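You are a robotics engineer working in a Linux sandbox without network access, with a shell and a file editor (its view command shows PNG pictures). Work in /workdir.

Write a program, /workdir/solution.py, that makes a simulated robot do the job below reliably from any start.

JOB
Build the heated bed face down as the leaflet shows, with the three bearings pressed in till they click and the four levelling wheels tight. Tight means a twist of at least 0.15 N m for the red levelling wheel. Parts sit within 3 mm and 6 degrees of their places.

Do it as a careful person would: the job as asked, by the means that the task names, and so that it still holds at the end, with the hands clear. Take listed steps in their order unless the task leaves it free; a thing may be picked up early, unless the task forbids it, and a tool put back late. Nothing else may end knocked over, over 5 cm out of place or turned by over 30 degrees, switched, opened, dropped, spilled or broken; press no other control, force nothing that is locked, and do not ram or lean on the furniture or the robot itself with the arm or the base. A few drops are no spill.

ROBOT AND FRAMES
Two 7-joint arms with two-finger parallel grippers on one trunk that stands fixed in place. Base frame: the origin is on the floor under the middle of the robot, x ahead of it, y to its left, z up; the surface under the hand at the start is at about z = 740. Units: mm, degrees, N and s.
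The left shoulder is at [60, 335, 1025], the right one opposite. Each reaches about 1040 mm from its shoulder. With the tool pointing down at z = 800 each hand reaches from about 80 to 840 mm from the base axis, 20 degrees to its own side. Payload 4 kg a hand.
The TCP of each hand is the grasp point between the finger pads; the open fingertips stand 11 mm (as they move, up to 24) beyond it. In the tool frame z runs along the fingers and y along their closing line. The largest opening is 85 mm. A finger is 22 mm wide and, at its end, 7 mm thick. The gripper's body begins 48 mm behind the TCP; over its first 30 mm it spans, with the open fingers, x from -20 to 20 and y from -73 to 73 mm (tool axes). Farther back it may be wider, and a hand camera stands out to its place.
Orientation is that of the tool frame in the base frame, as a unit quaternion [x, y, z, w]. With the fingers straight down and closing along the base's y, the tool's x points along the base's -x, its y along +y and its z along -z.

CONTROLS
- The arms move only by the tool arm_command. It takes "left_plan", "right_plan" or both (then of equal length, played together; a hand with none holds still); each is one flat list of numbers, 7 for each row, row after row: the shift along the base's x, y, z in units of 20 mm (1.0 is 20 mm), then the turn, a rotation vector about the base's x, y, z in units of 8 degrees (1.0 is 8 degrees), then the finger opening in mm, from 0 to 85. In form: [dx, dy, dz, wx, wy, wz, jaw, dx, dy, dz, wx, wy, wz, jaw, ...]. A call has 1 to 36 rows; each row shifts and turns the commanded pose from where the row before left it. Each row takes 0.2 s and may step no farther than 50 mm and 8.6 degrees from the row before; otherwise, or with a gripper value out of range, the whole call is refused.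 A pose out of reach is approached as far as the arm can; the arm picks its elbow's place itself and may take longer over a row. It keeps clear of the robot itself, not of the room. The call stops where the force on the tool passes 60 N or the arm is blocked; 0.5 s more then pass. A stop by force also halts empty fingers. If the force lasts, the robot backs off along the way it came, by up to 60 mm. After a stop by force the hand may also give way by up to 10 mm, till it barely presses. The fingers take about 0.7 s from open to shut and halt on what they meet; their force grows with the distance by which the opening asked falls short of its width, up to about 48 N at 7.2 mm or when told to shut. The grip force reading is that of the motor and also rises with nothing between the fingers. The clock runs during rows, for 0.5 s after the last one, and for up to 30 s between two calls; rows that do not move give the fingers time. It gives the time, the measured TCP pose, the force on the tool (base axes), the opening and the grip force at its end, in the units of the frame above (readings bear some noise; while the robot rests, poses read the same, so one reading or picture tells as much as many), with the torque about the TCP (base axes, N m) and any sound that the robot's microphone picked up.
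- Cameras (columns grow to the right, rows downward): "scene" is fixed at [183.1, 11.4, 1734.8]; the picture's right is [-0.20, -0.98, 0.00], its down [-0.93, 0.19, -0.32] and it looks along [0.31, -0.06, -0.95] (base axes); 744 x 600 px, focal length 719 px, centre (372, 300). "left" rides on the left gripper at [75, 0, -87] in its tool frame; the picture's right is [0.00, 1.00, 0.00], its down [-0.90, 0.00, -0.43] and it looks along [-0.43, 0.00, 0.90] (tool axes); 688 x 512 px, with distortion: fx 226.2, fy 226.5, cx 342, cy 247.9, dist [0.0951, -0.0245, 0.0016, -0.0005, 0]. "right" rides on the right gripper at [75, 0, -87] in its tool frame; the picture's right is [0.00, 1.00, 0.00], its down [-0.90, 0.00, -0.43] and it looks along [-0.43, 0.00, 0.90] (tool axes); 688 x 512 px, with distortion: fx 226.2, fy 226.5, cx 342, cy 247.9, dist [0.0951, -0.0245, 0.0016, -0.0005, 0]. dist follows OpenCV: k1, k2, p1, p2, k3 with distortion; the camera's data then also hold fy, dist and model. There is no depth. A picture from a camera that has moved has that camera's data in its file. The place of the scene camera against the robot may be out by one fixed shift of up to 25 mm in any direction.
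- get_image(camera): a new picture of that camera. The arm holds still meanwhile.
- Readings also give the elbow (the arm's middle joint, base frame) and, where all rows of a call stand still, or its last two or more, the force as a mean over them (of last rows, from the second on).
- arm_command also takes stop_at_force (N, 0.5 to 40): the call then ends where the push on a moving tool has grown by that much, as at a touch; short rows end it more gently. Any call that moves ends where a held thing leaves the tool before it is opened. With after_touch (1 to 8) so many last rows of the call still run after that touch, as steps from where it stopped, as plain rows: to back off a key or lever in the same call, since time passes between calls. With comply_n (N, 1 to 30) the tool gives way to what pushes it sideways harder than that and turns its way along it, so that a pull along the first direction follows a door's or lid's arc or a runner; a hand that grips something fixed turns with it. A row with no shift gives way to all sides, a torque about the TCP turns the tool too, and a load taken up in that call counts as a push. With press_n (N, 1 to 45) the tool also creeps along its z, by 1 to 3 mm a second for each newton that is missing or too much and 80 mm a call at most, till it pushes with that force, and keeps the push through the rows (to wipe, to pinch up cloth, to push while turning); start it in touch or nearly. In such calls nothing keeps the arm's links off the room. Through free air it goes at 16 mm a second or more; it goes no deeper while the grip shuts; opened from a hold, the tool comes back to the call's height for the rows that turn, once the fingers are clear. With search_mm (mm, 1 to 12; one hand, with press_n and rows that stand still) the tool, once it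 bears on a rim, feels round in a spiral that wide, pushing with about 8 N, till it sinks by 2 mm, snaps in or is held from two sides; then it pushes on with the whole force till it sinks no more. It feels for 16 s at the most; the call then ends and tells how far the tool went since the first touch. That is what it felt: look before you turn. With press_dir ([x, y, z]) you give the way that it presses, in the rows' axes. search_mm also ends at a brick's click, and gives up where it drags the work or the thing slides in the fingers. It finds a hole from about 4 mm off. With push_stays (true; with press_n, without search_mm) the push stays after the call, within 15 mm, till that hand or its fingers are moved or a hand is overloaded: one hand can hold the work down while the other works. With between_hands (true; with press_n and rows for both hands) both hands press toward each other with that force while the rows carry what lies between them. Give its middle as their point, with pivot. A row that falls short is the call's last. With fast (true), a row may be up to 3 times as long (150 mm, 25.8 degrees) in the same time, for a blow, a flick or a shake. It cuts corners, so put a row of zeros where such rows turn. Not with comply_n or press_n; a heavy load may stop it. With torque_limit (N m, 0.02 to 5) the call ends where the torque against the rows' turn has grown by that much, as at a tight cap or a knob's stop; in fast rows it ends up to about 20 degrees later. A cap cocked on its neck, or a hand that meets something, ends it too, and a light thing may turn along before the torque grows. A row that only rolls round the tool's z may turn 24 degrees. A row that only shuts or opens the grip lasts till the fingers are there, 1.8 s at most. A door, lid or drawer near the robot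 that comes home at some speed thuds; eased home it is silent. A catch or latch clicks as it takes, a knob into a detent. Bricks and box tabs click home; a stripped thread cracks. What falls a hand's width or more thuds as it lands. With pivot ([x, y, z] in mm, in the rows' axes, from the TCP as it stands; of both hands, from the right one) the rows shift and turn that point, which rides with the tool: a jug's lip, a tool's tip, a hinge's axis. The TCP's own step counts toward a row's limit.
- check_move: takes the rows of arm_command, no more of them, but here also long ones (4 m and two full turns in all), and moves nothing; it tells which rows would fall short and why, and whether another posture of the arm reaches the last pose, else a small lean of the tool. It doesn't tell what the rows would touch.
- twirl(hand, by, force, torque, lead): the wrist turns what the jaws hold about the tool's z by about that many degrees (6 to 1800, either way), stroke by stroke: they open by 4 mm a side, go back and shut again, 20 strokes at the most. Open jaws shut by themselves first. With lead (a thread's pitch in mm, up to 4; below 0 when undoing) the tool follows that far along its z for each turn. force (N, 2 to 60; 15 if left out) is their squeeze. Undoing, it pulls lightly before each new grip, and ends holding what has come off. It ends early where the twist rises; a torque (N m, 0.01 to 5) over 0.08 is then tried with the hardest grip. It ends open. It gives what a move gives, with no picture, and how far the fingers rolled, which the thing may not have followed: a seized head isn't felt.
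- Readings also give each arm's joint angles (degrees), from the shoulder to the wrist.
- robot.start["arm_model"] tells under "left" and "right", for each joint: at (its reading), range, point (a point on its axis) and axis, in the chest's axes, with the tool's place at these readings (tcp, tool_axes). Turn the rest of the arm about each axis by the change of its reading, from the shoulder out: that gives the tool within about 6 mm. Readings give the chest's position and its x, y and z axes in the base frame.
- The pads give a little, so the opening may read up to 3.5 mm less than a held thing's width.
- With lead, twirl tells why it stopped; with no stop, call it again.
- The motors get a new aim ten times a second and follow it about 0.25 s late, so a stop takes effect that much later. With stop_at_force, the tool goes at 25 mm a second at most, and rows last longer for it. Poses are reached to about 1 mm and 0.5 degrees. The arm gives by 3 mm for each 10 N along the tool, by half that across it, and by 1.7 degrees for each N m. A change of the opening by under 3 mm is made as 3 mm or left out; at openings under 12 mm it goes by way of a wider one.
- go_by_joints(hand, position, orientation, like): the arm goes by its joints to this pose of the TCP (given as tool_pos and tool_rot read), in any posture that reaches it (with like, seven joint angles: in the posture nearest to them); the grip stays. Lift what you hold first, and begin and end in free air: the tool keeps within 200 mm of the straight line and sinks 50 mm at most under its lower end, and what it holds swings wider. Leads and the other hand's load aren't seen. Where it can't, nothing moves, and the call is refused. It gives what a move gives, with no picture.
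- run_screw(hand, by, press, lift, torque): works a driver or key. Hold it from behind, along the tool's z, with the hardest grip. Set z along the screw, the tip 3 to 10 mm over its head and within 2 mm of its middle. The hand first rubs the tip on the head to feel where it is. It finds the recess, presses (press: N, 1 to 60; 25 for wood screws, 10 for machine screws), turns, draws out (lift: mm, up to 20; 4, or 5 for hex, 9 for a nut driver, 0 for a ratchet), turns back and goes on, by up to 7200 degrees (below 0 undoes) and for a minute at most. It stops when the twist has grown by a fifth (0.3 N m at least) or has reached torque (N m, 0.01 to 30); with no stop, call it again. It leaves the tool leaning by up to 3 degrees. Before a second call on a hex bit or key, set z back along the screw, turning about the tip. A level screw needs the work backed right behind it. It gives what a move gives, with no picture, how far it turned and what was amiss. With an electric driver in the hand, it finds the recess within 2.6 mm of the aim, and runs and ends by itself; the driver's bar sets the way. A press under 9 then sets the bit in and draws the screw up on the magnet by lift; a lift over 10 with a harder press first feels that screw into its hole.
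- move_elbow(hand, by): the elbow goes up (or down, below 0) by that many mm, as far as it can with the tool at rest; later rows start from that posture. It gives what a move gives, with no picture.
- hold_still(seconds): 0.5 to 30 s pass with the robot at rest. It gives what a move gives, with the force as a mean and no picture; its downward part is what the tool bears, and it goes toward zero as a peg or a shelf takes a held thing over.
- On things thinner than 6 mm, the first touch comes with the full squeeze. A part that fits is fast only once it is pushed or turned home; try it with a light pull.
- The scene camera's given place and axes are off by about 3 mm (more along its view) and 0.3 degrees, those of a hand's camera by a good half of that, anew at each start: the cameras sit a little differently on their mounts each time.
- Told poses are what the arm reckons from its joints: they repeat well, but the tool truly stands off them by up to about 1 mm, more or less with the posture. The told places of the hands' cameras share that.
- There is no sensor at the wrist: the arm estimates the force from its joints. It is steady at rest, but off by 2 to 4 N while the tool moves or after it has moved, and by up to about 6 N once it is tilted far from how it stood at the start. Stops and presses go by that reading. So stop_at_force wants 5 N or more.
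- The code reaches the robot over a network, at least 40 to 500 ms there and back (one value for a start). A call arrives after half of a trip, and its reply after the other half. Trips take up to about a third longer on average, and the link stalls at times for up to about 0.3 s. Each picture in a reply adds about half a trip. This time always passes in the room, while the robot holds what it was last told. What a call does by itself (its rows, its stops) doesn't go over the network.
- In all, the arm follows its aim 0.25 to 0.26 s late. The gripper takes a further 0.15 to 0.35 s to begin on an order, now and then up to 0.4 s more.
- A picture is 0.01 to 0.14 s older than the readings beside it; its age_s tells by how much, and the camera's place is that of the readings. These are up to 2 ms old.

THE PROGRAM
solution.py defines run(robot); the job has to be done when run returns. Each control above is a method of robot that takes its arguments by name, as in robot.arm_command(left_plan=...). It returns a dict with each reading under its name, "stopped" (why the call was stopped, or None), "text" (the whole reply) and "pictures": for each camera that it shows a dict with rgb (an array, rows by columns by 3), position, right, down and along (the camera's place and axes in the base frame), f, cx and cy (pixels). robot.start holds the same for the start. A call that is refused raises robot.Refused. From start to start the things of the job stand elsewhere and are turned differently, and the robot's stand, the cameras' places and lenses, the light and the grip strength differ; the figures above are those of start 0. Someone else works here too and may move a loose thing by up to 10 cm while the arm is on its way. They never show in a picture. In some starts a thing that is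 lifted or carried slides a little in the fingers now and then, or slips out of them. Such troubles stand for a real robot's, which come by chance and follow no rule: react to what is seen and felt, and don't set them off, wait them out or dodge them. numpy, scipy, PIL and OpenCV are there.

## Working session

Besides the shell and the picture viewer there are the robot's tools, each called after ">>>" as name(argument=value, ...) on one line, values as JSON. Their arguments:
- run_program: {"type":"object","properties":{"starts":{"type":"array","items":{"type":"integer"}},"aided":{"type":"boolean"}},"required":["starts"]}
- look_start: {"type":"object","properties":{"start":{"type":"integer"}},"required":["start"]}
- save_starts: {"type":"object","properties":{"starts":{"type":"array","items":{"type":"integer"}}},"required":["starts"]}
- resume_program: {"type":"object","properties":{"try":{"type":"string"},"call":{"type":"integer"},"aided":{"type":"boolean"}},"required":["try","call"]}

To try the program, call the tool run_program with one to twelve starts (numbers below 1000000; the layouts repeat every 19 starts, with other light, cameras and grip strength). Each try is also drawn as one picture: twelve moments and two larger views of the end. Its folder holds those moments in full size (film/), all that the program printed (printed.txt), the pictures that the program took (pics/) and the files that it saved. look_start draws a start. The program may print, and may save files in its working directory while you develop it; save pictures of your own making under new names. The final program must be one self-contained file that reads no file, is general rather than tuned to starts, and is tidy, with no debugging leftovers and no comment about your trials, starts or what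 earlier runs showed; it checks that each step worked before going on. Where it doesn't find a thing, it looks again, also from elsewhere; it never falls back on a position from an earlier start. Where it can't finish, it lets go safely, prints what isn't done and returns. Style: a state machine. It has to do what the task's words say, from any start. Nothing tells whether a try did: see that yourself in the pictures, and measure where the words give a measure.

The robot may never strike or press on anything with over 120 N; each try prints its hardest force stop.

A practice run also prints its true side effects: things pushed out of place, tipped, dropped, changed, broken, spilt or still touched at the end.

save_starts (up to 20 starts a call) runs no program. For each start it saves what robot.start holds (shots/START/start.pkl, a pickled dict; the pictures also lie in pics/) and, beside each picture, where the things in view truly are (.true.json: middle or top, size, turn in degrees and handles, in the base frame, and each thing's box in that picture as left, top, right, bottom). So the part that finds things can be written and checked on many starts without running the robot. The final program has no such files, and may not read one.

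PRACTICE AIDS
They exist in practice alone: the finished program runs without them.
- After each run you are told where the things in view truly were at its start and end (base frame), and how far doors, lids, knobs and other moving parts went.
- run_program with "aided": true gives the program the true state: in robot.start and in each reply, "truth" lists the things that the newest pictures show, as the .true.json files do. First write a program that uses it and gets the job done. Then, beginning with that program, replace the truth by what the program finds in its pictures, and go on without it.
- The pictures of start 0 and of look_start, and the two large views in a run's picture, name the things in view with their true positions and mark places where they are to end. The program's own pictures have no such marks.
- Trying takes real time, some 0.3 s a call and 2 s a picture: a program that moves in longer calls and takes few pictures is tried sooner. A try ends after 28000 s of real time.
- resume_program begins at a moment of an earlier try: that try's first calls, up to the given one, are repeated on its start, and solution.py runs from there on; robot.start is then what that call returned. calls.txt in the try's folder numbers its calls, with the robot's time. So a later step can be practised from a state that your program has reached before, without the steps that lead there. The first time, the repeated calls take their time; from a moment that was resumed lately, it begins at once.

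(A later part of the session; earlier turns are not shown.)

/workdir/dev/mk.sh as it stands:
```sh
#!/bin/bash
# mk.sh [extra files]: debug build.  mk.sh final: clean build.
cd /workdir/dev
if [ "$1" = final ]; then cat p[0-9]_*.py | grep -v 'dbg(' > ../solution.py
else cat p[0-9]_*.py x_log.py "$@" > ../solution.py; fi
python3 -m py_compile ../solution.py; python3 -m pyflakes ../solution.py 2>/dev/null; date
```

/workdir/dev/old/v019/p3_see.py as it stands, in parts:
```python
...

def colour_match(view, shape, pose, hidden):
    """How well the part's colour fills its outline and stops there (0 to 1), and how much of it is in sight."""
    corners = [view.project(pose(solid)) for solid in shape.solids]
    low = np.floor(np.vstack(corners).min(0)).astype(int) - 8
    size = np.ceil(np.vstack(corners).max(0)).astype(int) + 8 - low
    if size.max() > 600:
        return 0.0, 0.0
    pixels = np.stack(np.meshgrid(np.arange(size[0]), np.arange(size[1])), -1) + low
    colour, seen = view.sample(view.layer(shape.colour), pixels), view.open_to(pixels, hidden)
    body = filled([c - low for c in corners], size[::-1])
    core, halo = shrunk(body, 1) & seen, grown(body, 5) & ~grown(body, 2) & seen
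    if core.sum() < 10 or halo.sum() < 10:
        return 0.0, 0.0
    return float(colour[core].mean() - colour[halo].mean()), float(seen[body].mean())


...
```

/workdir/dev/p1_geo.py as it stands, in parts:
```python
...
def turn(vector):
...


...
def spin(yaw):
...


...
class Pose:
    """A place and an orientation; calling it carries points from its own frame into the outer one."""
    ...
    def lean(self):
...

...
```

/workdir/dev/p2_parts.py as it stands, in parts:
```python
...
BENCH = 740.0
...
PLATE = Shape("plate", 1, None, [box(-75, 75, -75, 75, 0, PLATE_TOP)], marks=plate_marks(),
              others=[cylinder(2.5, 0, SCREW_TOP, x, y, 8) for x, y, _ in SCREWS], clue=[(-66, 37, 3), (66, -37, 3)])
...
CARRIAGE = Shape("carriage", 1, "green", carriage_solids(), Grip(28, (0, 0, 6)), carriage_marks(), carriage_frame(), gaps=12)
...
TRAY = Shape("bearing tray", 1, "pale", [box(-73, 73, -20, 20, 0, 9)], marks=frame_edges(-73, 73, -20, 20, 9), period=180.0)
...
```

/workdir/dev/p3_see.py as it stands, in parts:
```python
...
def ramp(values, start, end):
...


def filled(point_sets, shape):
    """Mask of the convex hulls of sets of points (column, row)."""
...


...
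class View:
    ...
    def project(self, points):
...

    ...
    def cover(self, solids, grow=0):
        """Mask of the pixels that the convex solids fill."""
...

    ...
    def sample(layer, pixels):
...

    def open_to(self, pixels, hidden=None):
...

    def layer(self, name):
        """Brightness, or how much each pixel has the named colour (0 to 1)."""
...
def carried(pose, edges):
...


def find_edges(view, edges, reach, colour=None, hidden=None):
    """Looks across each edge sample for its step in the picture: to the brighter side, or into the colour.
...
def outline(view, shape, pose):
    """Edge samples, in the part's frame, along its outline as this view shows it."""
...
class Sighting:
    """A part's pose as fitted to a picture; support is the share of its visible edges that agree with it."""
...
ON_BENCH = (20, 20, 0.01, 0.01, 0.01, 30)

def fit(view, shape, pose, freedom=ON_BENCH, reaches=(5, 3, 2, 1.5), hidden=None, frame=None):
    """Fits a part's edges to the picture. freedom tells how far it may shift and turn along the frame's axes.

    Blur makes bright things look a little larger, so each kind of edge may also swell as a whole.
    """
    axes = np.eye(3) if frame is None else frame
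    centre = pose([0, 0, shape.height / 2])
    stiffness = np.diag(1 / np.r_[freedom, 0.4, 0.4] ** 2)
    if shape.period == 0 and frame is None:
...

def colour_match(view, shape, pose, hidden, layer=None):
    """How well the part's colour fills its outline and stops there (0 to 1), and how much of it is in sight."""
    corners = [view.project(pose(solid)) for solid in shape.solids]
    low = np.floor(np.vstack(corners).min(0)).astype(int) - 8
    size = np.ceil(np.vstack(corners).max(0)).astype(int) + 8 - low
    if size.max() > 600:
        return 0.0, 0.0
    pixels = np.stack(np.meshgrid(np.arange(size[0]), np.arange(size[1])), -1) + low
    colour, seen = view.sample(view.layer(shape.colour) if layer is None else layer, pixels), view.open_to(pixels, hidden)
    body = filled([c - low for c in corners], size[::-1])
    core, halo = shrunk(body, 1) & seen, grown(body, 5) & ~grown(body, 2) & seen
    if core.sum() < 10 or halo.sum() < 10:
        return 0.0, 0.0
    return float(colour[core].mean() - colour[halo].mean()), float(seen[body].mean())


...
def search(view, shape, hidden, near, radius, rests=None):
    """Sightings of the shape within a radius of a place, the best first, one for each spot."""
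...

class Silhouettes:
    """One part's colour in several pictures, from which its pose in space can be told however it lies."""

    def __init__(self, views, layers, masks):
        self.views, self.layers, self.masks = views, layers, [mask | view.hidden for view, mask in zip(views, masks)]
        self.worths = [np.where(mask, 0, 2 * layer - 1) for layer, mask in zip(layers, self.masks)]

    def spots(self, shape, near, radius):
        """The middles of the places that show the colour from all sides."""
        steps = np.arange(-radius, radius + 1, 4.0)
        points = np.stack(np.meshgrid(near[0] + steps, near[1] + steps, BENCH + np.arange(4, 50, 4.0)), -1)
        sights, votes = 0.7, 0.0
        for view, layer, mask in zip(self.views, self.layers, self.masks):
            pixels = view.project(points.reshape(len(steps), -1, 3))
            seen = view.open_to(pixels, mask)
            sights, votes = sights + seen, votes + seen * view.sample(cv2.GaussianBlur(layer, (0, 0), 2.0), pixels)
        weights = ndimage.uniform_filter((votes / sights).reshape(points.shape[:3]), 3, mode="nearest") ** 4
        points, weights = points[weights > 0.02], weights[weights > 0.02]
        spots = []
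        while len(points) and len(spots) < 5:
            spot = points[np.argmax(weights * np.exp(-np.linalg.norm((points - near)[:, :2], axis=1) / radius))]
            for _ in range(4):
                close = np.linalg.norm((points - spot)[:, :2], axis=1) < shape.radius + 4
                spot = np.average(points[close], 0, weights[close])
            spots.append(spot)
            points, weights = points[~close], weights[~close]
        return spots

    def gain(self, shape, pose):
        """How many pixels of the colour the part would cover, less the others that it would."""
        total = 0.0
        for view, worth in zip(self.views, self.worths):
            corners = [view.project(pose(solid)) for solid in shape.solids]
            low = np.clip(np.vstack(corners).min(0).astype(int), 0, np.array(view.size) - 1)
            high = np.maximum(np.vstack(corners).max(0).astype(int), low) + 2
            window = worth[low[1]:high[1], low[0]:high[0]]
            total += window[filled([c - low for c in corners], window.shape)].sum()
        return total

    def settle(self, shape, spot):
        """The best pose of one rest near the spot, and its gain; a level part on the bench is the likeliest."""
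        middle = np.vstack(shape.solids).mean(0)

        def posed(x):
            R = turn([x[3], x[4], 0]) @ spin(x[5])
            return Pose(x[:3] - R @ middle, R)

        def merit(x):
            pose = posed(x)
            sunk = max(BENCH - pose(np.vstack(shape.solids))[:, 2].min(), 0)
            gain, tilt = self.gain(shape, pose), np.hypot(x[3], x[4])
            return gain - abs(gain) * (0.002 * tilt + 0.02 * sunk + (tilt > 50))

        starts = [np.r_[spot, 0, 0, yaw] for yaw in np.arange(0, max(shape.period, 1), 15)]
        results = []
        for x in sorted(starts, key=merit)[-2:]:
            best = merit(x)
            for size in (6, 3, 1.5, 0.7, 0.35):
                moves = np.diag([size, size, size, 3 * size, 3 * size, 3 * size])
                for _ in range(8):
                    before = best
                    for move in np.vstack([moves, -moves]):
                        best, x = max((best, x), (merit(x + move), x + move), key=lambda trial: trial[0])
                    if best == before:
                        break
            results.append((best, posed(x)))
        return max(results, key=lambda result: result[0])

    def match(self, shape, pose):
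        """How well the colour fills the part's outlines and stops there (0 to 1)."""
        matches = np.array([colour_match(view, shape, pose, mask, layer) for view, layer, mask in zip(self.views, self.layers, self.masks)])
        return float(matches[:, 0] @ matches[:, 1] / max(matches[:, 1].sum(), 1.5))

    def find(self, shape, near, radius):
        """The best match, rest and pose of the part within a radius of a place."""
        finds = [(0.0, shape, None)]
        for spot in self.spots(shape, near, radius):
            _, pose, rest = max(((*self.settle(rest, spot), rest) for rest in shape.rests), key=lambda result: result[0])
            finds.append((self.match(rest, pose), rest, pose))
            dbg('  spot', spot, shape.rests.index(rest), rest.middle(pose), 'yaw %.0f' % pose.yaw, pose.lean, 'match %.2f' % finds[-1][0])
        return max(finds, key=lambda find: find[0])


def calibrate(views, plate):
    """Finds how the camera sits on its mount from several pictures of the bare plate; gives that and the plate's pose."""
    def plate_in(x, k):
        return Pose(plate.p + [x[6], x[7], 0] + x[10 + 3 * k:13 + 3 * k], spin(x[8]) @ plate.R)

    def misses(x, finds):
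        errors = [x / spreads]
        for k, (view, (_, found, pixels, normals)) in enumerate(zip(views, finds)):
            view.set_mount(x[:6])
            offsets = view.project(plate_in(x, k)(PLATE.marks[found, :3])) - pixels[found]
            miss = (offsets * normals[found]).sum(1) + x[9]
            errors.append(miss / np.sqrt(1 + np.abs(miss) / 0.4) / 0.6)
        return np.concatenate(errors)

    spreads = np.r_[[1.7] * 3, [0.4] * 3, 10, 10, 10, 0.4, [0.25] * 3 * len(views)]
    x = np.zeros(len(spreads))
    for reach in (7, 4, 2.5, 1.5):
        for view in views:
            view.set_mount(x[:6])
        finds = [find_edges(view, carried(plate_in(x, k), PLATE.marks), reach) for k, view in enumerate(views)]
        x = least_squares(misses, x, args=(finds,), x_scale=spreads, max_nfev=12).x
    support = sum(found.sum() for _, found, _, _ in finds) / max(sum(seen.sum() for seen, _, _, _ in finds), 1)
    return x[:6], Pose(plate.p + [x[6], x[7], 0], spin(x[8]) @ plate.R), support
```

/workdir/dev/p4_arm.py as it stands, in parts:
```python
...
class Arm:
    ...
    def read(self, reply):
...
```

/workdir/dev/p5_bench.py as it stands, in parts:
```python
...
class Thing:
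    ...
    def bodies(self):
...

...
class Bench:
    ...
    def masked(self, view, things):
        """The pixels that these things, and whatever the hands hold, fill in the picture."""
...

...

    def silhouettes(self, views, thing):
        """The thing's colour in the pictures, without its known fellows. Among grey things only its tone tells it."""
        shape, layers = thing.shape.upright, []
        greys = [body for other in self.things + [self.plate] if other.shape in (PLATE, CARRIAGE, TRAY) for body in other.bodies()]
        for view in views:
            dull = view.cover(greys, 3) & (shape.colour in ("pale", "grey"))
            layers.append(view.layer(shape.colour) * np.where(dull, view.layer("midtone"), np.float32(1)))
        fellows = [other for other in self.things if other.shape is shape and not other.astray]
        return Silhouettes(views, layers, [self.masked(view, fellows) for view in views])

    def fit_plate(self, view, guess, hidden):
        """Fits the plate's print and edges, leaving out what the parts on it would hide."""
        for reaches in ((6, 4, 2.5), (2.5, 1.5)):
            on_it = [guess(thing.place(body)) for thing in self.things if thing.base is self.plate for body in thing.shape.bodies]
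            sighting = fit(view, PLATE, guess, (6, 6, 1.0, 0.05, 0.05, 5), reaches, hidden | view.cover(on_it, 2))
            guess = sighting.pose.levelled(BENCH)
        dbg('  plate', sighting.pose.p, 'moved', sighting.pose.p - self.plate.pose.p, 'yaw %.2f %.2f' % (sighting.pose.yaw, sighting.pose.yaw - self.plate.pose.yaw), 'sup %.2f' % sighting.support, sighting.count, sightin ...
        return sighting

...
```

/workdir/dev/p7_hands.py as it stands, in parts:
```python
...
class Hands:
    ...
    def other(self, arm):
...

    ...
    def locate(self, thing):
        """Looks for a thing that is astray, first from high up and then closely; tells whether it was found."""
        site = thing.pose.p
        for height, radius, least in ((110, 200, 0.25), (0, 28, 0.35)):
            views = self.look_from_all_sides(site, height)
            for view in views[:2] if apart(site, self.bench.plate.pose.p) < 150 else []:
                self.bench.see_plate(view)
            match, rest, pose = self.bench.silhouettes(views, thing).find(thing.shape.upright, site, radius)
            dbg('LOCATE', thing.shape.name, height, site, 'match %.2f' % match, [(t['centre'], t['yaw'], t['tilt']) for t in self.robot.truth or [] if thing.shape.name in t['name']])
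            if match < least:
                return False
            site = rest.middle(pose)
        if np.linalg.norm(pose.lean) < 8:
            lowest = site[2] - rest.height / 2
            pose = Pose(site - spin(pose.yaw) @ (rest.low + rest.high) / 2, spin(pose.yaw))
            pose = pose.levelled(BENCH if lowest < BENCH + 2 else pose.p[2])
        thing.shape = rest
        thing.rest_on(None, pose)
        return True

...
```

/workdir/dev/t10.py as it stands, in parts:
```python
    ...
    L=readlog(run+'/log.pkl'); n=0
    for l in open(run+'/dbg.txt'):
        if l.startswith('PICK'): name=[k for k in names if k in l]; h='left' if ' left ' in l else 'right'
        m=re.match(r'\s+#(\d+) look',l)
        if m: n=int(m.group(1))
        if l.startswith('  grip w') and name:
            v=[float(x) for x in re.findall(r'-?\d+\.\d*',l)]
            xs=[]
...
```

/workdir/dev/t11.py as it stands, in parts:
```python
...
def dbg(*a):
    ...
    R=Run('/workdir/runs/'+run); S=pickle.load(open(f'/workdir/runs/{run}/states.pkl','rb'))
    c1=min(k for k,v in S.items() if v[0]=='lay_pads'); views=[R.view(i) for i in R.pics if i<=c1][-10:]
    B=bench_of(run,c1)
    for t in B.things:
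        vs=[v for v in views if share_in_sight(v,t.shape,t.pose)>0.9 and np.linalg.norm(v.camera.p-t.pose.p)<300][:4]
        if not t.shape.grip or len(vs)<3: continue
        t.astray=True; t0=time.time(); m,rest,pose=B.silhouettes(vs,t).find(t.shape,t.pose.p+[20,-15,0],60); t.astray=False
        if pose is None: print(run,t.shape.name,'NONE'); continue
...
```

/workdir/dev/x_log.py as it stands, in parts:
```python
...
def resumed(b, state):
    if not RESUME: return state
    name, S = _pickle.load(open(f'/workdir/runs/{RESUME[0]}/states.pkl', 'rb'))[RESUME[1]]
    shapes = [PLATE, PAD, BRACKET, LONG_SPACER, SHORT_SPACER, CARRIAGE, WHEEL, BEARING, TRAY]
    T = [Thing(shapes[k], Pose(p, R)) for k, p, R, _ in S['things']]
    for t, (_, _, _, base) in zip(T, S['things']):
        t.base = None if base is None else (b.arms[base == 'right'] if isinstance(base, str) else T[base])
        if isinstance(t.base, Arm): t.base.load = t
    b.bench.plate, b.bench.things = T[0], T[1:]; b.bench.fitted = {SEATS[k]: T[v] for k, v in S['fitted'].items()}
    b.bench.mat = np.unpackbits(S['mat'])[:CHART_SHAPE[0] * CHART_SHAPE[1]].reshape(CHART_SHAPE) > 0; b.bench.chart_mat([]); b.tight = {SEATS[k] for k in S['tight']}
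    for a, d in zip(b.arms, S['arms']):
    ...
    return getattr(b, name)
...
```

```bash
cd /workdir/dev; cat > ed.py <<'EOF'
def sub(f,a,b):
    s=open(f).read(); assert s.count(a)==1,(f,a,s.count(a)); open(f,'w').write(s.replace(a,b))
def between(f,a,b,new):
    s=open(f).read(); assert s.count(a)==1,(f,a,s.count(a)); i=s.index(a); j=s.index(b,i) if b else len(s); open(f,'w').write(s[:i]+new+s[j:])
EOF
python3 - <<'EOF'
from ed import *
between('p3_see.py','def fit(view, shape','def colour_match','''def fit_to_all(views, masks, shape, pose, freedom, reaches, frame=None):
    """Fits a part's edges to the pictures. freedom tells how far it may shift and turn along the frame's axes.

    Blur makes bright things look a little larger, so each kind of edge may also swell as a whole.
    """
    axes = np.eye(3) if frame is None else frame
    centre = pose([0, 0, shape.height / 2])
    stiffness = np.diag(1 / np.r_[freedom, 0.4, 0.4] ** 2)
    if shape.period == 0 and frame is None:
        stiffness[5, 5] = 1e4

    def posed(x):
        R = turn(axes @ x[3:6])
        return Pose(centre + axes @ x[:3] + R @ (pose.p - centre), R @ pose.R)

    def misses(x):
        now = posed(x)
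        return np.concatenate([((view.project(now(points)) - pixels) * normals).sum(1) + x[kind]
                               for view, kind, points, pixels, normals in pairs])

    slack = shape.rough * views[0].focal[0] / np.linalg.norm(centre - views[0].camera.p)
    x, normal, in_sight = np.zeros(8), stiffness, 0
    for reach in reaches:
        now, pairs, in_sight = posed(x), [], 0
        for view, hidden in zip(views, masks):
            for kind, edges, colour in ((6, shape.marks, None), (7, outline(view, shape, now), shape.colour)):
                seen, found, pixels, normals = find_edges(view, carried(now, edges), reach + slack, colour, hidden)
                pairs.append((view, kind, edges[found, :3], pixels[found], normals[found]))
                in_sight += int(seen.sum())
        for scale in (reach / 2, reach / 3, reach / 4):
            miss = misses(x)
            slope = np.stack([(misses(x + 0.02 * step) - miss) / 0.02 for step in np.eye(8)], 1)
            weighted = slope.T / (1 + (miss / (scale + 2 * slack)) ** 2) / 0.8 ** 2
            normal = weighted @ slope + stiffness
            x = x - np.linalg.solve(normal, weighted @ miss + stiffness @ x)
    count = int((np.abs(misses(x)) < 0.8 + slack).sum())
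    return Sighting(views[0], posed(x), count / max(in_sight, 1), count, np.sqrt(np.diag(np.linalg.inv(normal))))


def fit(view, shape, pose, freedom=ON_BENCH, reaches=(5, 3, 2, 1.5), hidden=None, frame=None):
    return fit_to_all([view], [hidden], shape, pose, freedom, reaches, frame)


''')
sub('p3_see.py','def colour_match(view, shape, pose, hidden, layer=None):','def colour_match(view, shape, pose, hidden):')
sub('p3_see.py','view.sample(view.layer(shape.colour) if layer is None else layer, pixels)','view.sample(view.layer(shape.colour), pixels)')
between('p3_see.py','class Silhouettes:','def calibrate(','''class Silhouettes:
    """One part's colour in several pictures, from which its pose in space can be told however it lies."""

    def __init__(self, shape, views, masks):
        self.shape, self.views, self.masks = shape, views, [mask | view.hidden for view, mask in zip(views, masks)]
        self.worths = [np.where(mask, 0, 2 * view.layer(shape.colour) - 1) for view, mask in zip(views, self.masks)]

    def spots(self, near, radius):
        """The middles of the places that show the colour from all sides."""
        steps = np.arange(-radius, radius + 1, 4.0)
        points = np.stack(np.meshgrid(near[0] + steps, near[1] + steps, BENCH + np.arange(4, 50, 4.0)), -1)
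        sights, votes = 0.7, 0.0
        for view, mask in zip(self.views, self.masks):
            pixels = view.project(points.reshape(len(steps), -1, 3))
            seen, colour = view.open_to(pixels, mask), cv2.GaussianBlur(view.layer(self.shape.colour), (0, 0), 2.0)
            sights, votes = sights + seen, votes + seen * view.sample(colour, pixels)
        weights = ndimage.uniform_filter((votes / sights).reshape(points.shape[:3]), 3, mode="nearest") ** 4
        points, weights = points[weights > 0.02], weights[weights > 0.02]
        spots = []
        while len(points) and len(spots) < 6:
            spot = points[np.argmax(weights * np.exp(-np.linalg.norm((points - near)[:, :2], axis=1) / radius))]
            for _ in range(4):
                close = np.linalg.norm((points - spot)[:, :2], axis=1) < self.shape.radius + 4
                spot = np.average(points[close], 0, weights[close])
            spots.append(spot)
            points, weights = points[~close], weights[~close]
        return spots

    def gain(self, rest, pose):
        """How many pixels of the colour the part would cover, less the others that it would."""
        total = 0.0
        for view, worth in zip(self.views, self.worths):
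            corners = [view.project(pose(solid)) for solid in rest.solids]
            low = np.clip(np.vstack(corners).min(0).astype(int), 0, np.array(view.size) - 1)
            high = np.maximum(np.vstack(corners).max(0).astype(int), low) + 2
            window = worth[low[1]:high[1], low[0]:high[0]]
            total += window[filled([c - low for c in corners], window.shape)].sum()
        return total

    def guesses(self, rest, spot):
        """Poses of one rest near the spot that cover the colour well."""
        middle = np.vstack(rest.solids).mean(0)

        def posed(x):
            R = turn([x[3], x[4], 0]) @ spin(x[5])
            return Pose(x[:3] - R @ middle, R)

        def merit(x):
            pose = posed(x)
            sunk = max(BENCH - pose(np.vstack(rest.solids))[:, 2].min(), 0)
            gain = self.gain(rest, pose)
            return gain - abs(gain) * (0.004 * np.hypot(x[3], x[4]) + 0.02 * sunk)

        starts = [np.r_[spot, 0, 0, yaw] for yaw in np.arange(0, max(rest.period, 1), 15)]
        for x in sorted(starts, key=merit)[-3:]:
            best = merit(x)
            for size in [6] * 3 + [3] * 3 + [1.5] * 2:
                for move in np.vstack([np.eye(6), -np.eye(6)]) * size * [1, 1, 1, 3, 3, 3]:
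                    best, x = max((best, x), (merit(x + move), x + move), key=lambda trial: trial[0])
            yield posed(x)

    def judge(self, rest, guess):
        """Fits the guess to the edges; gives how well edges and colour agree with the result (0 to 1), and that."""
        sighting = fit_to_all(self.views, self.masks, rest, guess, (4, 4, 4, 6, 6, 10), (5, 3, 2, 1.5))
        matches, shown = np.transpose([colour_match(view, rest, sighting.pose, mask) for view, mask in zip(self.views, self.masks)])
        merit = sighting.support * (matches @ shown) / max(shown.sum(), 1.5)
        dbg('    rest', self.shape.rests.index(rest), rest.middle(sighting.pose), 'yaw %.0f' % sighting.pose.yaw, sighting.pose.lean[:2], 'sup %.2f merit %.2f' % (sighting.support, merit), matches)
        return merit * ramp(np.linalg.norm(sighting.pose.lean), 400, 0), rest, sighting.pose

    def find(self, near, radius):
        """The merit, rest and pose of the likeliest find within a radius of a place."""
        finds = [self.judge(rest, guess) for spot in self.spots(near, radius)
                 for rest in self.shape.rests for guess in self.guesses(rest, spot)]
        return max(finds, key=lambda find: find[0], default=(0.0, None, None))


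''')
between('p5_bench.py','    def silhouettes(self','    def fit_plate(self','''    def silhouettes(self, views, shape):
        """The part's colour in the pictures, without its known fellows. Among grey things only its tone tells it."""
        greys = [body for other in self.things + [self.plate] if other.shape in (PLATE, CARRIAGE, TRAY) for body in other.bodies()]
        for view in views if shape.colour in ("pale", "grey") else []:
            view.layer(shape.colour)[...] *= np.where(view.cover(greys, 3), view.layer("midtone"), 1)
        fellows = [other for other in self.things if other.shape is shape and not other.astray]
        return Silhouettes(shape, views, [self.masked(view, fellows) for view in views])

''')
sub('p7_hands.py','self.bench.silhouettes(views, thing).find(thing.shape.upright, site, radius)','self.bench.silhouettes(views, thing.shape.upright).find(site, radius)')
sub('p7_hands.py','((110, 200, 0.25), (0, 28, 0.35))','((110, 200, 0.15), (0, 28, 0.2))')
sub('t11.py','B.silhouettes(vs,t).find(t.shape,t.pose.p+[20,-15,0],60)','B.silhouettes(vs,t.shape).find(t.pose.p+[20,-15,0],60)')
sub('t11.py',"views=[R.view(i) for i in R.pics if i<=c1][-10:]","pics=[i for i in R.pics if i<=c1][-10:]")
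sub('t11.py',"vs=[v for v in views if","vs=[v for v in map(R.view,pics) if")
EOF
bash mk.sh x_sab.py; python3 t11.py 019_start3 019_start8 019_start11 019_start9
```

```text
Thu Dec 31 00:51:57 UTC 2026
019_start3 bearing 4 rest 0 err [-1.47  5.86 -6.37] yaw 8 lean [-10.65   2.4 ] match 0.24 1.9s
019_start3 cable bracket 4 rest 0 err [-0.64  1.13  0.17] yaw -1 lean [0.1  1.55] match 0.64 2.1s
019_start3 long spacer 4 rest 0 err [-3.05  4.47  3.14] yaw -0 lean [-2.96 -1.  ] match 0.61 1.4s
019_start3 short spacer 3 rest 0 err [-1.77  1.56 -0.47] yaw 0 lean [-1.43 -2.79] match 0.47 0.9s
019_start3 levelling wheel 4 rest 0 err [-1.21  0.61  0.32] yaw -0 lean [2.91 0.68] match 0.78 0.7s
019_start3 levelling wheel 4 rest 0 err [1.88 0.83 1.85] yaw -0 lean [-2.48 -1.67] match 0.65 0.5s
019_start8 bearing 4 rest 0 err [  5.5  -30.85  29.65] yaw 4 lean [-19.82   2.96] match 0.12 1.4s
019_start8 cork pad 3 rest 0 err [0.89 1.15 2.26] yaw -0 lean [ 1.85 -0.24] match 0.79 0.6s
019_start8 cable bracket 3 rest 0 err [ 1.71 -0.76 -0.94] yaw -0 lean [-1.52  0.22] match 0.80 1.7s
019_start8 levelling wheel 4 rest 0 err [-1.59 -0.46 -4.15] yaw 0 lean [-8.24 -5.95] match 0.31 0.4s
019_start8 levelling wheel 4 rest 0 err [ 1.75 -0.91  0.59] yaw -0 lean [ 2.68 -1.84] match 0.76 0.4s
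019_start11 bearing 4 rest 0 err [3.81 0.89 0.1 ] yaw 10 lean [-15.25  -3.13] match 0.22 1.6s
019_start11 carriage 4 rest 0 err [ 1.43 -1.35  0.3 ] yaw -0 lean [0.2  0.17] match 0.49 0.8s
019_start11 long spacer 4 rest 0 err [-1.16  0.7   0.07] yaw -0 lean [-1.11  0.79] match 0.83 1.0s
019_start11 short spacer 4 rest 0 err [ 1.42 -1.43  1.11] yaw -0 lean [-0.06  6.69] match 0.35 1.7s
019_start11 levelling wheel 4 rest 0 err [-2.23  0.31  0.92] yaw -0 lean [3.01 2.53] match 0.79 0.4s
019_start11 levelling wheel 4 rest 0 err [-0.99  0.69  1.39] yaw 0 lean [ 1.6  -3.81] match 0.77 0.4s
019_start9 long spacer 4 rest 0 err [2.87 0.53 0.56] yaw 0 lean [1.93 1.61] match 0.55 1.0s
019_start9 short spacer 4 rest 0 err [-0.36 -1.08  1.52] yaw -0 lean [-0.65 16.14] match 0.20 0.8s
019_start9 levelling wheel 4 rest 0 err [ 3.94 -2.71 -3.57] yaw 0 lean [1.35 0.36] match 0.67 0.6s
019_start9 levelling wheel 4 rest 0 err [2.02 1.27 0.4 ] yaw -0 lean [ 2.73 -1.34] match 0.69 0.4s
019_start9 levelling wheel 4 rest 0 err [ 3.25  0.76 -0.03] yaw -0 lean [ 4.2  -8.47] match 0.28 0.4s
```

>>> run_program(starts=[10,7,13], aided=true)

```text
start 10: the program ran to its end; ended at 1872 s after 1174 calls; force stops 0; side effects: none; picture: runs/020_start10/film.png
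truly, at the start (base frame, mm): heated bed plate middle [640.0, 72.0, 759.0], turned 90.0 degrees; cork pad middle [780.0, 64.0, 745.0], turned -22.0 degrees; cork pad middle [502.0, -61.0, 745.0], turned 97.0 degrees; cable bracket middle [675.0, -61.0, 748.0], turned 125.0 degrees; short spacer middle [611.0, -44.0, 747.0], turned 101.0 degrees; long spacer middle [505.0, 162.0, 749.0], turned 167.0 degrees; long spacer middle [463.0, 6.0, 749.0], turned 20.0 degrees; long spacer middle [693.0, -131.0, 749.0], turned -152.0 degrees; bed carriage middle [675.0, 265.0, 751.0], turned -179.0 degrees; red levelling wheel middle [481.0, -167.0, 747.0], turned -68.0 degrees; red levelling wheel middle [602.0, -183.0, 747.0], turned -79.0 degrees; red levelling wheel middle [497.0, 76.0, 747.0], turned 25.0 degrees; red levelling wheel middle [772.0, -269.0, 747.0], turned -173.0 degrees; linear bearing middle [444.0, 334.0, 752.0], turned -57.0 degrees; linear bearing middle [471.0, 292.0, 752.0], turned -57.0 degrees; linear bearing middle [498.0, 250.0, 752.0], turned -57.0 degrees
truly, at the end (base frame, mm): heated bed plate middle [581.0, 68.0, 759.0], turned 88.0 degrees; cork pad middle [582.0, 96.0, 750.0], turned -91.0 degrees; cork pad middle [579.0, 38.0, 748.0], turned -92.0 degrees; cable bracket middle [500.0, 7.0, 749.0], turned 92.0 degrees; short spacer middle [516.0, 8.0, 754.0], turned 65.0 degrees; long spacer middle [644.0, 128.0, 752.0], turned 145.0 degrees; long spacer middle [521.0, 132.0, 752.0], turned 37.0 degrees; long spacer middle [641.0, 4.0, 752.0], turned -124.0 degrees; bed carriage middle [581.0, 69.0, 772.0], turned 88.0 degrees; red levelling wheel middle [481.0, -167.0, 747.0], turned -68.0 degrees; red levelling wheel middle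 [602.0, -183.0, 747.0], turned -79.0 degrees; red levelling wheel middle [459.0, 100.0, 747.0], turned -80.0 degrees; red levelling wheel middle [772.0, -269.0, 747.0], turned -173.0 degrees; linear bearing middle [444.0, 333.0, 752.0], turned -57.0 degrees; linear bearing middle [471.0, 291.0, 752.0], turned -57.0 degrees; linear bearing middle [524.0, 159.0, 748.0], turned -77.0 degrees
Setback: the cork pad slipped out of the fingers
Setback: the cork pad slipped out of the fingers
Setback: the cable bracket slipped out of the fingers
Setback: the long spacer slipped out of the fingers
Setback: the long spacer slipped out of the fingers
Setback: the long spacer slipped out of the fingers
Setback: the short spacer slipped out of the fingers
Setback: the carriage slipped out of the fingers
Setback: the bearing slipped out of the fingers
Not done: a bearing is not fitted; a bearing is not fitted; a bearing is not fitted; a levelling wheel is not fitted; a levelling wheel is not fitted; a levelling wheel is not fitted; a levelling wheel is not fitted; a wheel is not tight; a wheel is not tight; a wheel is not tight; a wheel is not tight

start 7: the program ran to its end; ended at 2203 s after 1087 calls; force stops 0; side effects: none; picture: runs/020_start7/film.png
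truly, at the start (base frame, mm): heated bed plate middle [595.0, 43.0, 759.0], turned -96.0 degrees; cork pad middle [733.0, -90.0, 745.0], turned -108.0 degrees; cork pad middle [790.0, -240.0, 745.0], turned -70.0 degrees; cable bracket middle [750.0, 67.0, 748.0], turned -31.0 degrees; short spacer middle [493.0, -95.0, 747.0], turned -98.0 degrees; long spacer middle [421.0, 11.0, 749.0], turned -78.0 degrees; long spacer middle [413.0, 169.0, 749.0], turned -151.0 degrees; long spacer middle [560.0, -96.0, 749.0], turned -105.0 degrees; bed carriage middle [601.0, 242.0, 751.0], turned -165.0 degrees; red levelling wheel middle [590.0, -154.0, 747.0], turned 173.0 degrees; red levelling wheel middle [581.0, -307.0, 747.0], turned 92.0 degrees; red levelling wheel middle [411.0, -286.0, 747.0], turned 6.0 degrees; red levelling wheel middle [447.0, -205.0, 747.0], turned -46.0 degrees; linear bearing middle [466.0, 305.0, 752.0], turned -88.0 degrees; linear bearing middle [467.0, 255.0, 752.0], turned -88.0 degrees; linear bearing middle [469.0, 205.0, 752.0], turned -88.0 degrees
truly, at the end (base frame, mm): heated bed plate middle [595.0, 43.0, 759.0], turned -96.0 degrees; cork pad middle [598.0, 73.0, 748.0], turned 84.0 degrees; cork pad middle [590.0, 13.0, 749.0], turned 84.0 degrees; cable bracket middle [679.0, 96.0, 749.0], turned -95.0 degrees; short spacer middle [664.0, 97.0, 754.0], turned -118.0 degrees; long spacer middle [541.0, 111.0, 752.0], turned -113.0 degrees; long spacer middle [527.0, -12.0, 752.0], turned 26.0 degrees; long spacer middle [649.0, -26.0, 752.0], turned -172.0 degrees; bed carriage middle [601.0, 242.0, 751.0], turned -165.0 degrees; red levelling wheel middle [590.0, -154.0, 747.0], turned 173.0 degrees; red levelling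 wheel middle [581.0, -307.0, 747.0], turned 92.0 degrees; red levelling wheel middle [411.0, -286.0, 747.0], turned 6.0 degrees; red levelling wheel middle [447.0, -205.0, 747.0], turned -46.0 degrees; linear bearing middle [467.0, 255.0, 752.0], turned -88.0 degrees; linear bearing middle [469.0, 205.0, 752.0], turned -88.0 degrees; lane divider middle [500.0, -418.0, 773.0], turned -90.0 degrees
Setback: the cork pad slipped out of the fingers
Setback: the cork pad slipped out of the fingers
Setback: the cable bracket slipped out of the fingers
Setback: the long spacer slipped out of the fingers
Setback: the long spacer slipped out of the fingers
Setback: the long spacer slipped out of the fingers
Setback: the short spacer slipped out of the fingers
Setback: not found: short spacer
Setback: not found: short spacer
Setback: not found: short spacer
Setback: not found: short spacer
Setback: not found: short spacer
Setback: not found: short spacer
Setback: not found: short spacer
Setback: not found: short spacer
Setback: not found: short spacer
Setback: not found: short spacer
Setback: not found: short spacer
Setback: not found: short spacer
Setback: not found: short spacer
Setback: not found: short spacer
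Setback: not found: short spacer
Setback: not found: short spacer
Setback: not found: short spacer
Not done: a short spacer is not fitted; a carriage is not fitted; a bearing is not fitted; a bearing is not fitted; a bearing is not fitted; a levelling wheel is not fitted; a levelling wheel is not fitted; a levelling wheel is not fitted; a levelling wheel is not fitted; a wheel is not tight; a wheel is not tight; a wheel is not tight; a wheel is not tight

start 13: the program ran to its end; ended at 1886 s after 1064 calls; force stops 0; side effects: none; picture: runs/020_start13/film.png
truly, at the start (base frame, mm): heated bed plate middle [652.0, 42.0, 759.0], turned -86.0 degrees; cork pad middle [713.0, -148.0, 745.0], turned 98.0 degrees; cork pad middle [748.0, -263.0, 745.0], turned -85.0 degrees; cable bracket middle [479.0, 312.0, 748.0], turned -174.0 degrees; short spacer middle [469.0, -257.0, 747.0], turned 89.0 degrees; long spacer middle [527.0, 308.0, 749.0], turned -29.0 degrees; long spacer middle [539.0, 174.0, 749.0], turned 17.0 degrees; long spacer middle [530.0, -8.0, 749.0], turned 9.0 degrees; bed carriage middle [717.0, 299.0, 751.0], turned -11.0 degrees; red levelling wheel middle [604.0, -168.0, 747.0], turned 40.0 degrees; red levelling wheel middle [443.0, 162.0, 747.0], turned 54.0 degrees; red levelling wheel middle [481.0, -91.0, 747.0], turned 29.0 degrees; red levelling wheel middle [777.0, -6.0, 747.0], turned -153.0 degrees; linear bearing middle [586.0, 350.0, 752.0], turned -93.0 degrees; linear bearing middle [583.0, 300.0, 752.0], turned -93.0 degrees; linear bearing middle [580.0, 250.0, 752.0], turned -93.0 degrees
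truly, at the end (base frame, mm): heated bed plate middle [534.0, 37.0, 759.0], turned -75.0 degrees; cork pad middle [525.0, 66.0, 748.0], turned -74.0 degrees; cork pad middle [540.0, 10.0, 750.0], turned 106.0 degrees; cable bracket middle [592.0, 118.0, 749.0], turned -75.0 degrees; long spacer middle [457.0, 81.0, 752.0], turned 10.0 degrees; long spacer middle [610.0, -6.0, 752.0], turned 156.0 degrees; long spacer middle [491.0, -39.0, 752.0], turned -20.0 degrees; bed carriage middle [534.0, 37.0, 772.0], turned -75.0 degrees; red levelling wheel middle [604.0, -168.0, 747.0], turned 40.0 degrees; red levelling wheel middle [443.0, 162.0, 747.0], turned 54.0 degrees; red levelling wheel middle [478.0, -93.0, 747.0], turned 25.0 degrees; red levelling wheel middle [777.0, -6.0, 747.0], turned -153.0 degrees; linear bearing middle [586.0, 350.0, 752.0], turned -93.0 degrees; linear bearing middle [583.0, 300.0, 752.0], turned -93.0 degrees; linear bearing middle [579.0, 251.0, 752.0], turned -93.0 degrees; lane divider middle [550.0, -404.0, 773.0], turned -90.0 degrees
Setback: the cork pad slipped out of the fingers
Setback: the cork pad slipped out of the fingers
Setback: the cable bracket slipped out of the fingers
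Setback: the long spacer slipped out of the fingers
Setback: the long spacer slipped out of the fingers
Setback: the long spacer slipped out of the fingers
Setback: the short spacer slipped out of the fingers
Setback: the carriage slipped out of the fingers
Setback: the bearing slipped out of the fingers
Not done: a bearing is not fitted; a bearing is not fitted; a bearing is not fitted; a levelling wheel is not fitted; a levelling wheel is not fitted; a levelling wheel is not fitted; a levelling wheel is not fitted; a wheel is not tight; a wheel is not tight; a wheel is not tight; a wheel is not tight
```

```bash
cd /workdir/dev; cat > rv.sh <<'EOF'
#!/bin/bash
# condensed recovery log: rv.sh RUN
python3 - "$1" <<'PY'
import sys,re,ast
import numpy as np
best=None; n=0
for l in open('/workdir/runs/'+sys.argv[1]+'/dbg.txt'):
    l=l.rstrip()
    m=re.match(r'\s+#(\d+)',l)
    if m: n=int(m.group(1))
    if l.startswith('    rest'):
        m=float(re.search(r'merit (-?[\d.]+)',l).group(1))
        if best is None or m>best[0]: best=(m,l[4:l.index('merit')])
    elif l.startswith('LOCATE'):
        i=l.index('match'); T=ast.literal_eval(l[l.index('[',i):]); p=np.array([float(x) for x in re.findall(r'-?\d+\.\d*',(best[1] if best else l))[:3]])
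        t=min(T,key=lambda t:np.linalg.norm(t[0]-p)) if T else None
        print('  #%d'%n,l[:l.index('[')],l[i:i+10],re.sub(r' +',' ',best[1]) if best else '', 'TRUE',t); best=None
    elif re.match(r'SABOT|PUT DOWN|  down|SETBACK|MOVED|FIT|.*TAKEN',l) and 'slipped' not in l or ('PICK' in l and not l.endswith(' 0 0 0') and not l.endswith('0 0.0 0.0 0.0')): print(re.sub(r' +',' ',l)[:150])
PY
EOF
chmod +x rv.sh; ./rv.sh 020_start10 | head -90
```

```text
PUT DOWN levelling wheel [459.88 99.66 766.1 ] -165.00144320158458 [ 0.16 0.16 -0. ]
 down [-1.05 -0.23 -0.2 ] [46.4, 54.0, -1.0, 75.0, 0.8, 50.9, -32.3]
FIT cork pad [-30. 0. 3.] right
SABOTAGE over cork pad 20 23
  #82 LOCATE cork pad 110  match 0.70 rest 0 [595.3 28.96 749.41] yaw 80 [-4.36 2.49] sup 0.72  TRUE ([595.0, 29.0, 751.0], -100.0, 4)
  #90 LOCATE cork pad 0  match 0.79 rest 0 [595.8 28.92 750.29] yaw 80 [-4.22 2.06] sup 0.81  TRUE ([595.0, 29.0, 751.0], -100.0, 4)
PUT DOWN cork pad [559.88 -90.25 765.24] -195.00182612489272 [ 0.11 -0.02 0. ]
 down [0.72 0.11 0.59] [21.9, 50.9, -6.3, 83.0, 6.7, 46.1, -45.4]
FIT cork pad [-30. 0. 3.] right
PICK cork pad right [778.58 64.54 740. ] grasp 90 36 0 0
PUT DOWN cork pad [ 546.69 -112.14 765.7 ] -104.82238779784183 [34.63 -9.16 0. ]
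 down [ 0.21 -0.68 -0.2 ] [-24.4, 61.0, -47.6, 106.6, 25.3, 13.4, 51.2]
SABOTAGE rise cork pad 0 3
  #148 LOCATE cork pad 110  match 0.93 rest 0 [ 548.73 -101.53 744.31] yaw 164 [-0. 0.96] sup 0.95  TRUE ([548.0, -102.0, 745.0], -16.0, 0)
  #156 LOCATE cork pad 0  match 0.92 rest 0 [ 549.14 -101.52 745.04] yaw -16 [0.27 0.37] sup 0.95  TRUE ([548.0, -102.0, 745.0], -16.0, 0)
FIT cork pad [30. 0. 3.] right
FIT cable bracket [-62. 62. 0.] right
SABOTAGE mid cable bracket 3 8
  #191 LOCATE cable bracket 110  match 0.74 rest 0 [583.37 -25.29 749.86] yaw 95 [7.25 0.11] sup 0.77  TRUE ([583.0, -25.0, 750.0], 95.0, 9)
  #199 LOCATE cable bracket 0  match 0.63 rest 0 [583.67 -25.22 749.94] yaw 95 [9.99 0.4 ] sup 0.68  TRUE ([583.0, -25.0, 750.0], 95.0, 9)
PUT DOWN cable bracket [555.44 -79.65 769.55] -179.94217628850004 [ 0.31 0.11 -0. ]
 down [1.11 0.26 0.3 ] [22.9, 50.7, -6.5, 82.4, 6.5, 47.1, -31.6]
FIT cable bracket [-62. 62. 0.] right
SABOTAGE rise long spacer 0 3
  #246 LOCATE long spacer 110  match 0.83 rest 0 [505.41 164.1 748.47] yaw -0 [ 0.02 -0.29] sup 0.99  TRUE ([506.0, 164.0, 749.0], 156.0, 0)
  #254 LOCATE long spacer 0  match 0.82 rest 0 [505.06 164.08 748.23] yaw -4 [-0.15 -0.34] sup 0.92  TRUE ([506.0, 164.0, 749.0], 156.0, 0)
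FIT long spacer [ 62. -62. 3.] left
FIT long spacer [62. 62. 3.] left
SABOTAGE over long spacer 6 9
  #292 LOCATE long spacer 110  match 0.76 rest 0 [539.16 117.99 751.5 ] yaw -27 [ 0.17 -0.6 ] sup 0.91  TRUE ([540.0, 118.0, 752.0], -14.0, 0)
  #300 LOCATE long spacer 0  match 0.75 rest 0 [539.13 117.98 751.84] yaw -18 [ 0.13 -0.91] sup 0.88  TRUE ([540.0, 118.0, 752.0], -14.0, 0)
PUT DOWN long spacer [500.36 169.93 769.66] 138.01036030773017 [ 0.04 0.11 -0. ]
 down [0.32 0.06 1.44] [23.3, 42.6, 5.3, 101.5, -5.9, 36.3, 27.1]
FIT long spacer [62. 62. 3.] left
SABOTAGE rise long spacer 0 3
  #354 LOCATE long spacer 110  match 0.85 rest 1 [ 703.29 -146.23 746.84] yaw 108 [2.97 0.69] sup 0.95  TRUE ([703.0, -146.0, 747.0], -162.0, 90)
  #362 LOCATE long spacer 0  match 0.74 rest 1 [ 703.63 -146.41 747.31] yaw 107 [-3.28 -0.56] sup 0.81  TRUE ([703.0, -146.0, 747.0], -162.0, 90)
PICK long spacer right [ 703.63 -146.41 740. ] grasp 180 -20 -4.0 0.0
PUT DOWN long spacer [ 691.15 -105.34 767.63] -240.0 [-47.63 -27.5 0. ]
 down [-0.38 1.39 0.17] [50.1, 78.3, 25.9, 47.1, 29.8, 71.9, -115.0]
  #381 LOCATE long spacer 110  match 0.76 rest 0 [ 697.87 -116.48 748.71] yaw 45 [ 0.02 -0.51] sup 0.91  TRUE ([697.0, -117.0, 749.0], 53.0, 180)
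  #389 LOCATE long spacer 0  match 0.88 rest 0 [ 698.15 -116.96 748.51] yaw -5 [-0.01 -0.35] sup 0.99  TRUE ([697.0, -117.0, 749.0], 53.0, 180)
FIT long spacer [-62. -62. 3.] right
FIT short spacer [-62. 62. 7.] right
SABOTAGE over short spacer 17 20
  #427 LOCATE short spacer 110  match 0.57 rest 1 [561.33 -22.36 747.68] yaw 92 [1.49 0.26] sup 0.70  TRUE ([561.0, -22.0, 747.0], 3.0, 90)
  #435 LOCATE short spacer 0  match 0.44 rest 1 [561.57 -22.16 747.46] yaw 93 [8.67 1.29] sup 0.53  TRUE ([561.0, -22.0, 747.0], 3.0, 90)
PICK short spacer right [561.39 -20.97 739.65] grasp 0 -20 -4.0 0.0
PUT DOWN short spacer [555.82 -73.13 766.31] -255.0 [-53.13 -14.24 0. ]
 down [-0.27 -0.42 -0.94] [63.7, 79.5, 40.4, 52.1, 6.9, 83.6, -120.7]
  #454 LOCATE short spacer 110  match 0.47 rest 0 [559.31 -88.64 746.5 ] yaw -4 [2.55 3.75] sup 0.64  TRUE ([559.0, -89.0, 747.0], -5.0, 180)
  #462 LOCATE short spacer 0  match 0.40 rest 0 [559.73 -89.17 746.34] yaw -0 [-0.19 0.23] sup 0.52  TRUE ([559.0, -89.0, 747.0], -5.0, 180)
FIT short spacer [-62. 62. 7.] right
FIT carriage [ 0. 0. 21.] left
SABOTAGE over carriage 15 16
  #501 LOCATE carriage 110  match 0.61 rest 0 [580.5 69.09 773.34] yaw 88 [0.14 0.04] sup 0.73  TRUE ([581.0, 69.0, 772.0], 88.0, 0)
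  #509 LOCATE carriage 0  match 0.46 rest 0 [580.46 68.8 773.86] yaw 88 [ 0.07 -0.09] sup 0.57  TRUE ([581.0, 69.0, 772.0], 88.0, 0)
FIT bearing [ 0. -26. 27.] left
SABOTAGE mid bearing 3 30
  #527 LOCATE bearing 110  match 0.03 rest 0 [406.26 189.78 789.93] yaw 89 [ 0.77 -0.92] sup 0.15  TRUE ([471.0, 291.0, 752.0], -57.0, 11)
  #545 LOCATE bearing 110  match 0.14 rest 0 [402.68 317.54 743.03] yaw 89 [1.69 1.23] sup 0.33  TRUE ([444.0, 333.0, 752.0], -57.0, 11)
  #563 LOCATE bearing 110  match 0.15 rest 0 [523.18 158.87 749.29] yaw 102 [-12.03 -1.86] sup 0.26  TRUE ([524.0, 159.0, 748.0], -77.0, 16)
  #571 LOCATE bearing 0  match 0.15 rest 0 [522.85 159.22 747.02] yaw 98 [-6.72 -2.11] sup 0.26  TRUE ([524.0, 159.0, 748.0], -77.0, 16)
  #589 LOCATE bearing 110  match 0.15 rest 0 [403.17 313.27 743.49] yaw 90 [0.86 1.79] sup 0.35  TRUE ([444.0, 333.0, 752.0], -57.0, 11)
  #607 LOCATE bearing 110  match 0.16 rest 0 [523.9 158.73 748.67] yaw 104 [-10.71 -3.46] sup 0.28  TRUE ([524.0, 159.0, 748.0], -77.0, 16)
  #615 LOCATE bearing 0  match 0.12 rest 0 [523.49 159.24 746.93] yaw 101 [ 0.84 -0.53] sup 0.21  TRUE ([524.0, 159.0, 748.0], -77.0, 16)
  #633 LOCATE bearing 110  match 0.15 rest 0 [403.11 320.49 743.46] yaw 89 [1.53 1.41] sup 0.36  TRUE ([444.0, 333.0, 752.0], -57.0, 11)
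  #641 LOCATE bearing 0  match 0.09 rest 0 [402.01 327.34 740.59] yaw 90 [0.29 6.77] sup 0.29  TRUE ([444.0, 333.0, 752.0], -57.0, 11)
  #659 LOCATE bearing 110  match 0.14 rest 0 [523.69 158.69 747.3 ] yaw 105 [-7.02 -2.37] sup 0.24  TRUE ([524.0, 159.0, 748.0], -77.0, 16)
  #677 LOCATE bearing 110  match 0.15 rest 0 [523.07 158.55 749.01] yaw 106 [-12.43 -10. ] sup 0.28  TRUE ([524.0, 159.0, 748.0], -77.0, 16)
  #685 LOCATE bearing 0  match 0.14 rest 0 [522.74 159.24 747.27] yaw 98 [-8.79 -2.12] sup 0.24  TRUE ([524.0, 159.0, 748.0], -77.0, 16)
  #703 LOCATE bearing 110  match 0.15 rest 0 [402.95 317.47 743.11] yaw 89 [1.66 2.27] sup 0.36  TRUE ([444.0, 333.0, 752.0], -57.0, 11)
  #711 LOCATE bearing 0  match 0.02 rest 0 [400.04 320.25 745.12] yaw 90 [ 1.82 -6.01] sup 0.11  TRUE ([444.0, 333.0, 752.0], -57.0, 11)
  #729 LOCATE bearing 110  match 0.15 rest 0 [523.59 159.41 748.29] yaw 103 [-1.53 1.93] sup 0.25  TRUE ([524.0, 159.0, 748.0], -77.0, 16)
  #737 LOCATE bearing 0  match 0.03 rest 1 [389.7 320.42 768.84] yaw -11 [-17.2 -21.58] sup 0.16  TRUE ([444.0, 333.0, 752.0], -57.0, 11)
  #755 LOCATE bearing 110  match 0.16 rest 0 [523.67 159.2 747. ] yaw 102 [-3.53 0.18] sup 0.28  TRUE ([524.0, 159.0, 748.0], -77.0, 16)
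  #763 LOCATE bearing 0  match 0.13 rest 0 [523.53 159.56 747.03] yaw 101 [ 2.54 -0.47] sup 0.22  TRUE ([524.0, 159.0, 748.0], -77.0, 16)
  #781 LOCATE bearing 110  match 0.15 rest 0 [402.86 318.02 742.99] yaw 89 [1.3 0.88] sup 0.36  TRUE ([444.0, 333.0, 752.0], -57.0, 11)
  #799 LOCATE bearing 110  match 0.13 rest 0 [523.77 157.63 751.44] yaw 98 [41.61 19.38] sup 0.24  TRUE ([524.0, 159.0, 748.0], -77.0, 16)
  #817 LOCATE bearing 110  match 0.15 rest 0 [402.48 314.65 742.76] yaw 90 [0.52 1.15] sup 0.35  TRUE ([444.0, 333.0, 752.0], -57.0, 11)
  #835 LOCATE bearing 110  match 0.14 rest 0 [522.19 158.44 749.47] yaw 107 [-10.89 -16.03] sup 0.24  TRUE ([524.0, 159.0, 748.0], -77.0, 16)
  #853 LOCATE bearing 110  match 0.14 rest 0 [402.76 315.9 743.19] yaw 89 [1.44 1.35] sup 0.33  TRUE ([444.0, 333.0, 752.0], -57.0, 11)
  #871 LOCATE bearing 110  match 0.14 rest 0 [522.34 158.05 751.12] yaw 109 [-20.06 -2.65] sup 0.25  TRUE ([524.0, 159.0, 748.0], -77.0, 16)
  #889 LOCATE bearing 110  match 0.18 rest 0 [523.69 159.08 747.06] yaw 103 [-2.36 1.56] sup 0.32  TRUE ([524.0, 159.0, 748.0], -77.0, 16)
  #897 LOCATE bearing 0  match 0.13 rest 0 [522.65 159. 746.9 ] yaw 104 [-3.59 2.52] sup 0.23  TRUE ([524.0, 159.0, 748.0], -77.0, 16)
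  #915 LOCATE bearing 110  match 0.15 rest 0 [523.67 158.76 748.13] yaw 104 [-8.23 -2.76] sup 0.25  TRUE ([524.0, 159.0, 748.0], -77.0, 16)
  #933 LOCATE bearing 110  match 0.14 rest 0 [522.38 158.25 749.7 ] yaw 107 [-13.39 -0.7 ] sup 0.25  TRUE ([524.0, 159.0, 748.0], -77.0, 16)
  #951 LOCATE bearing 110  match 0.14 rest 0 [403.23 316.87 743.64] yaw 89 [1.53 2.36] sup 0.33  TRUE ([444.0, 333.0, 752.0], -57.0, 11)
  #969 LOCATE bearing 110  match 0.14 rest 0 [523.23 158.45 749.43] yaw 106 [-13.96 -1.02] sup 0.25  TRUE ([524.0, 159.0, 748.0], -77.0, 16)
  #987 LOCATE bearing 110  match 0.14 rest 0 [524.4 158.48 749.48] yaw 86 [40.31 17.14] sup 0.27  TRUE ([524.0, 159.0, 748.0], -77.0, 16)
```

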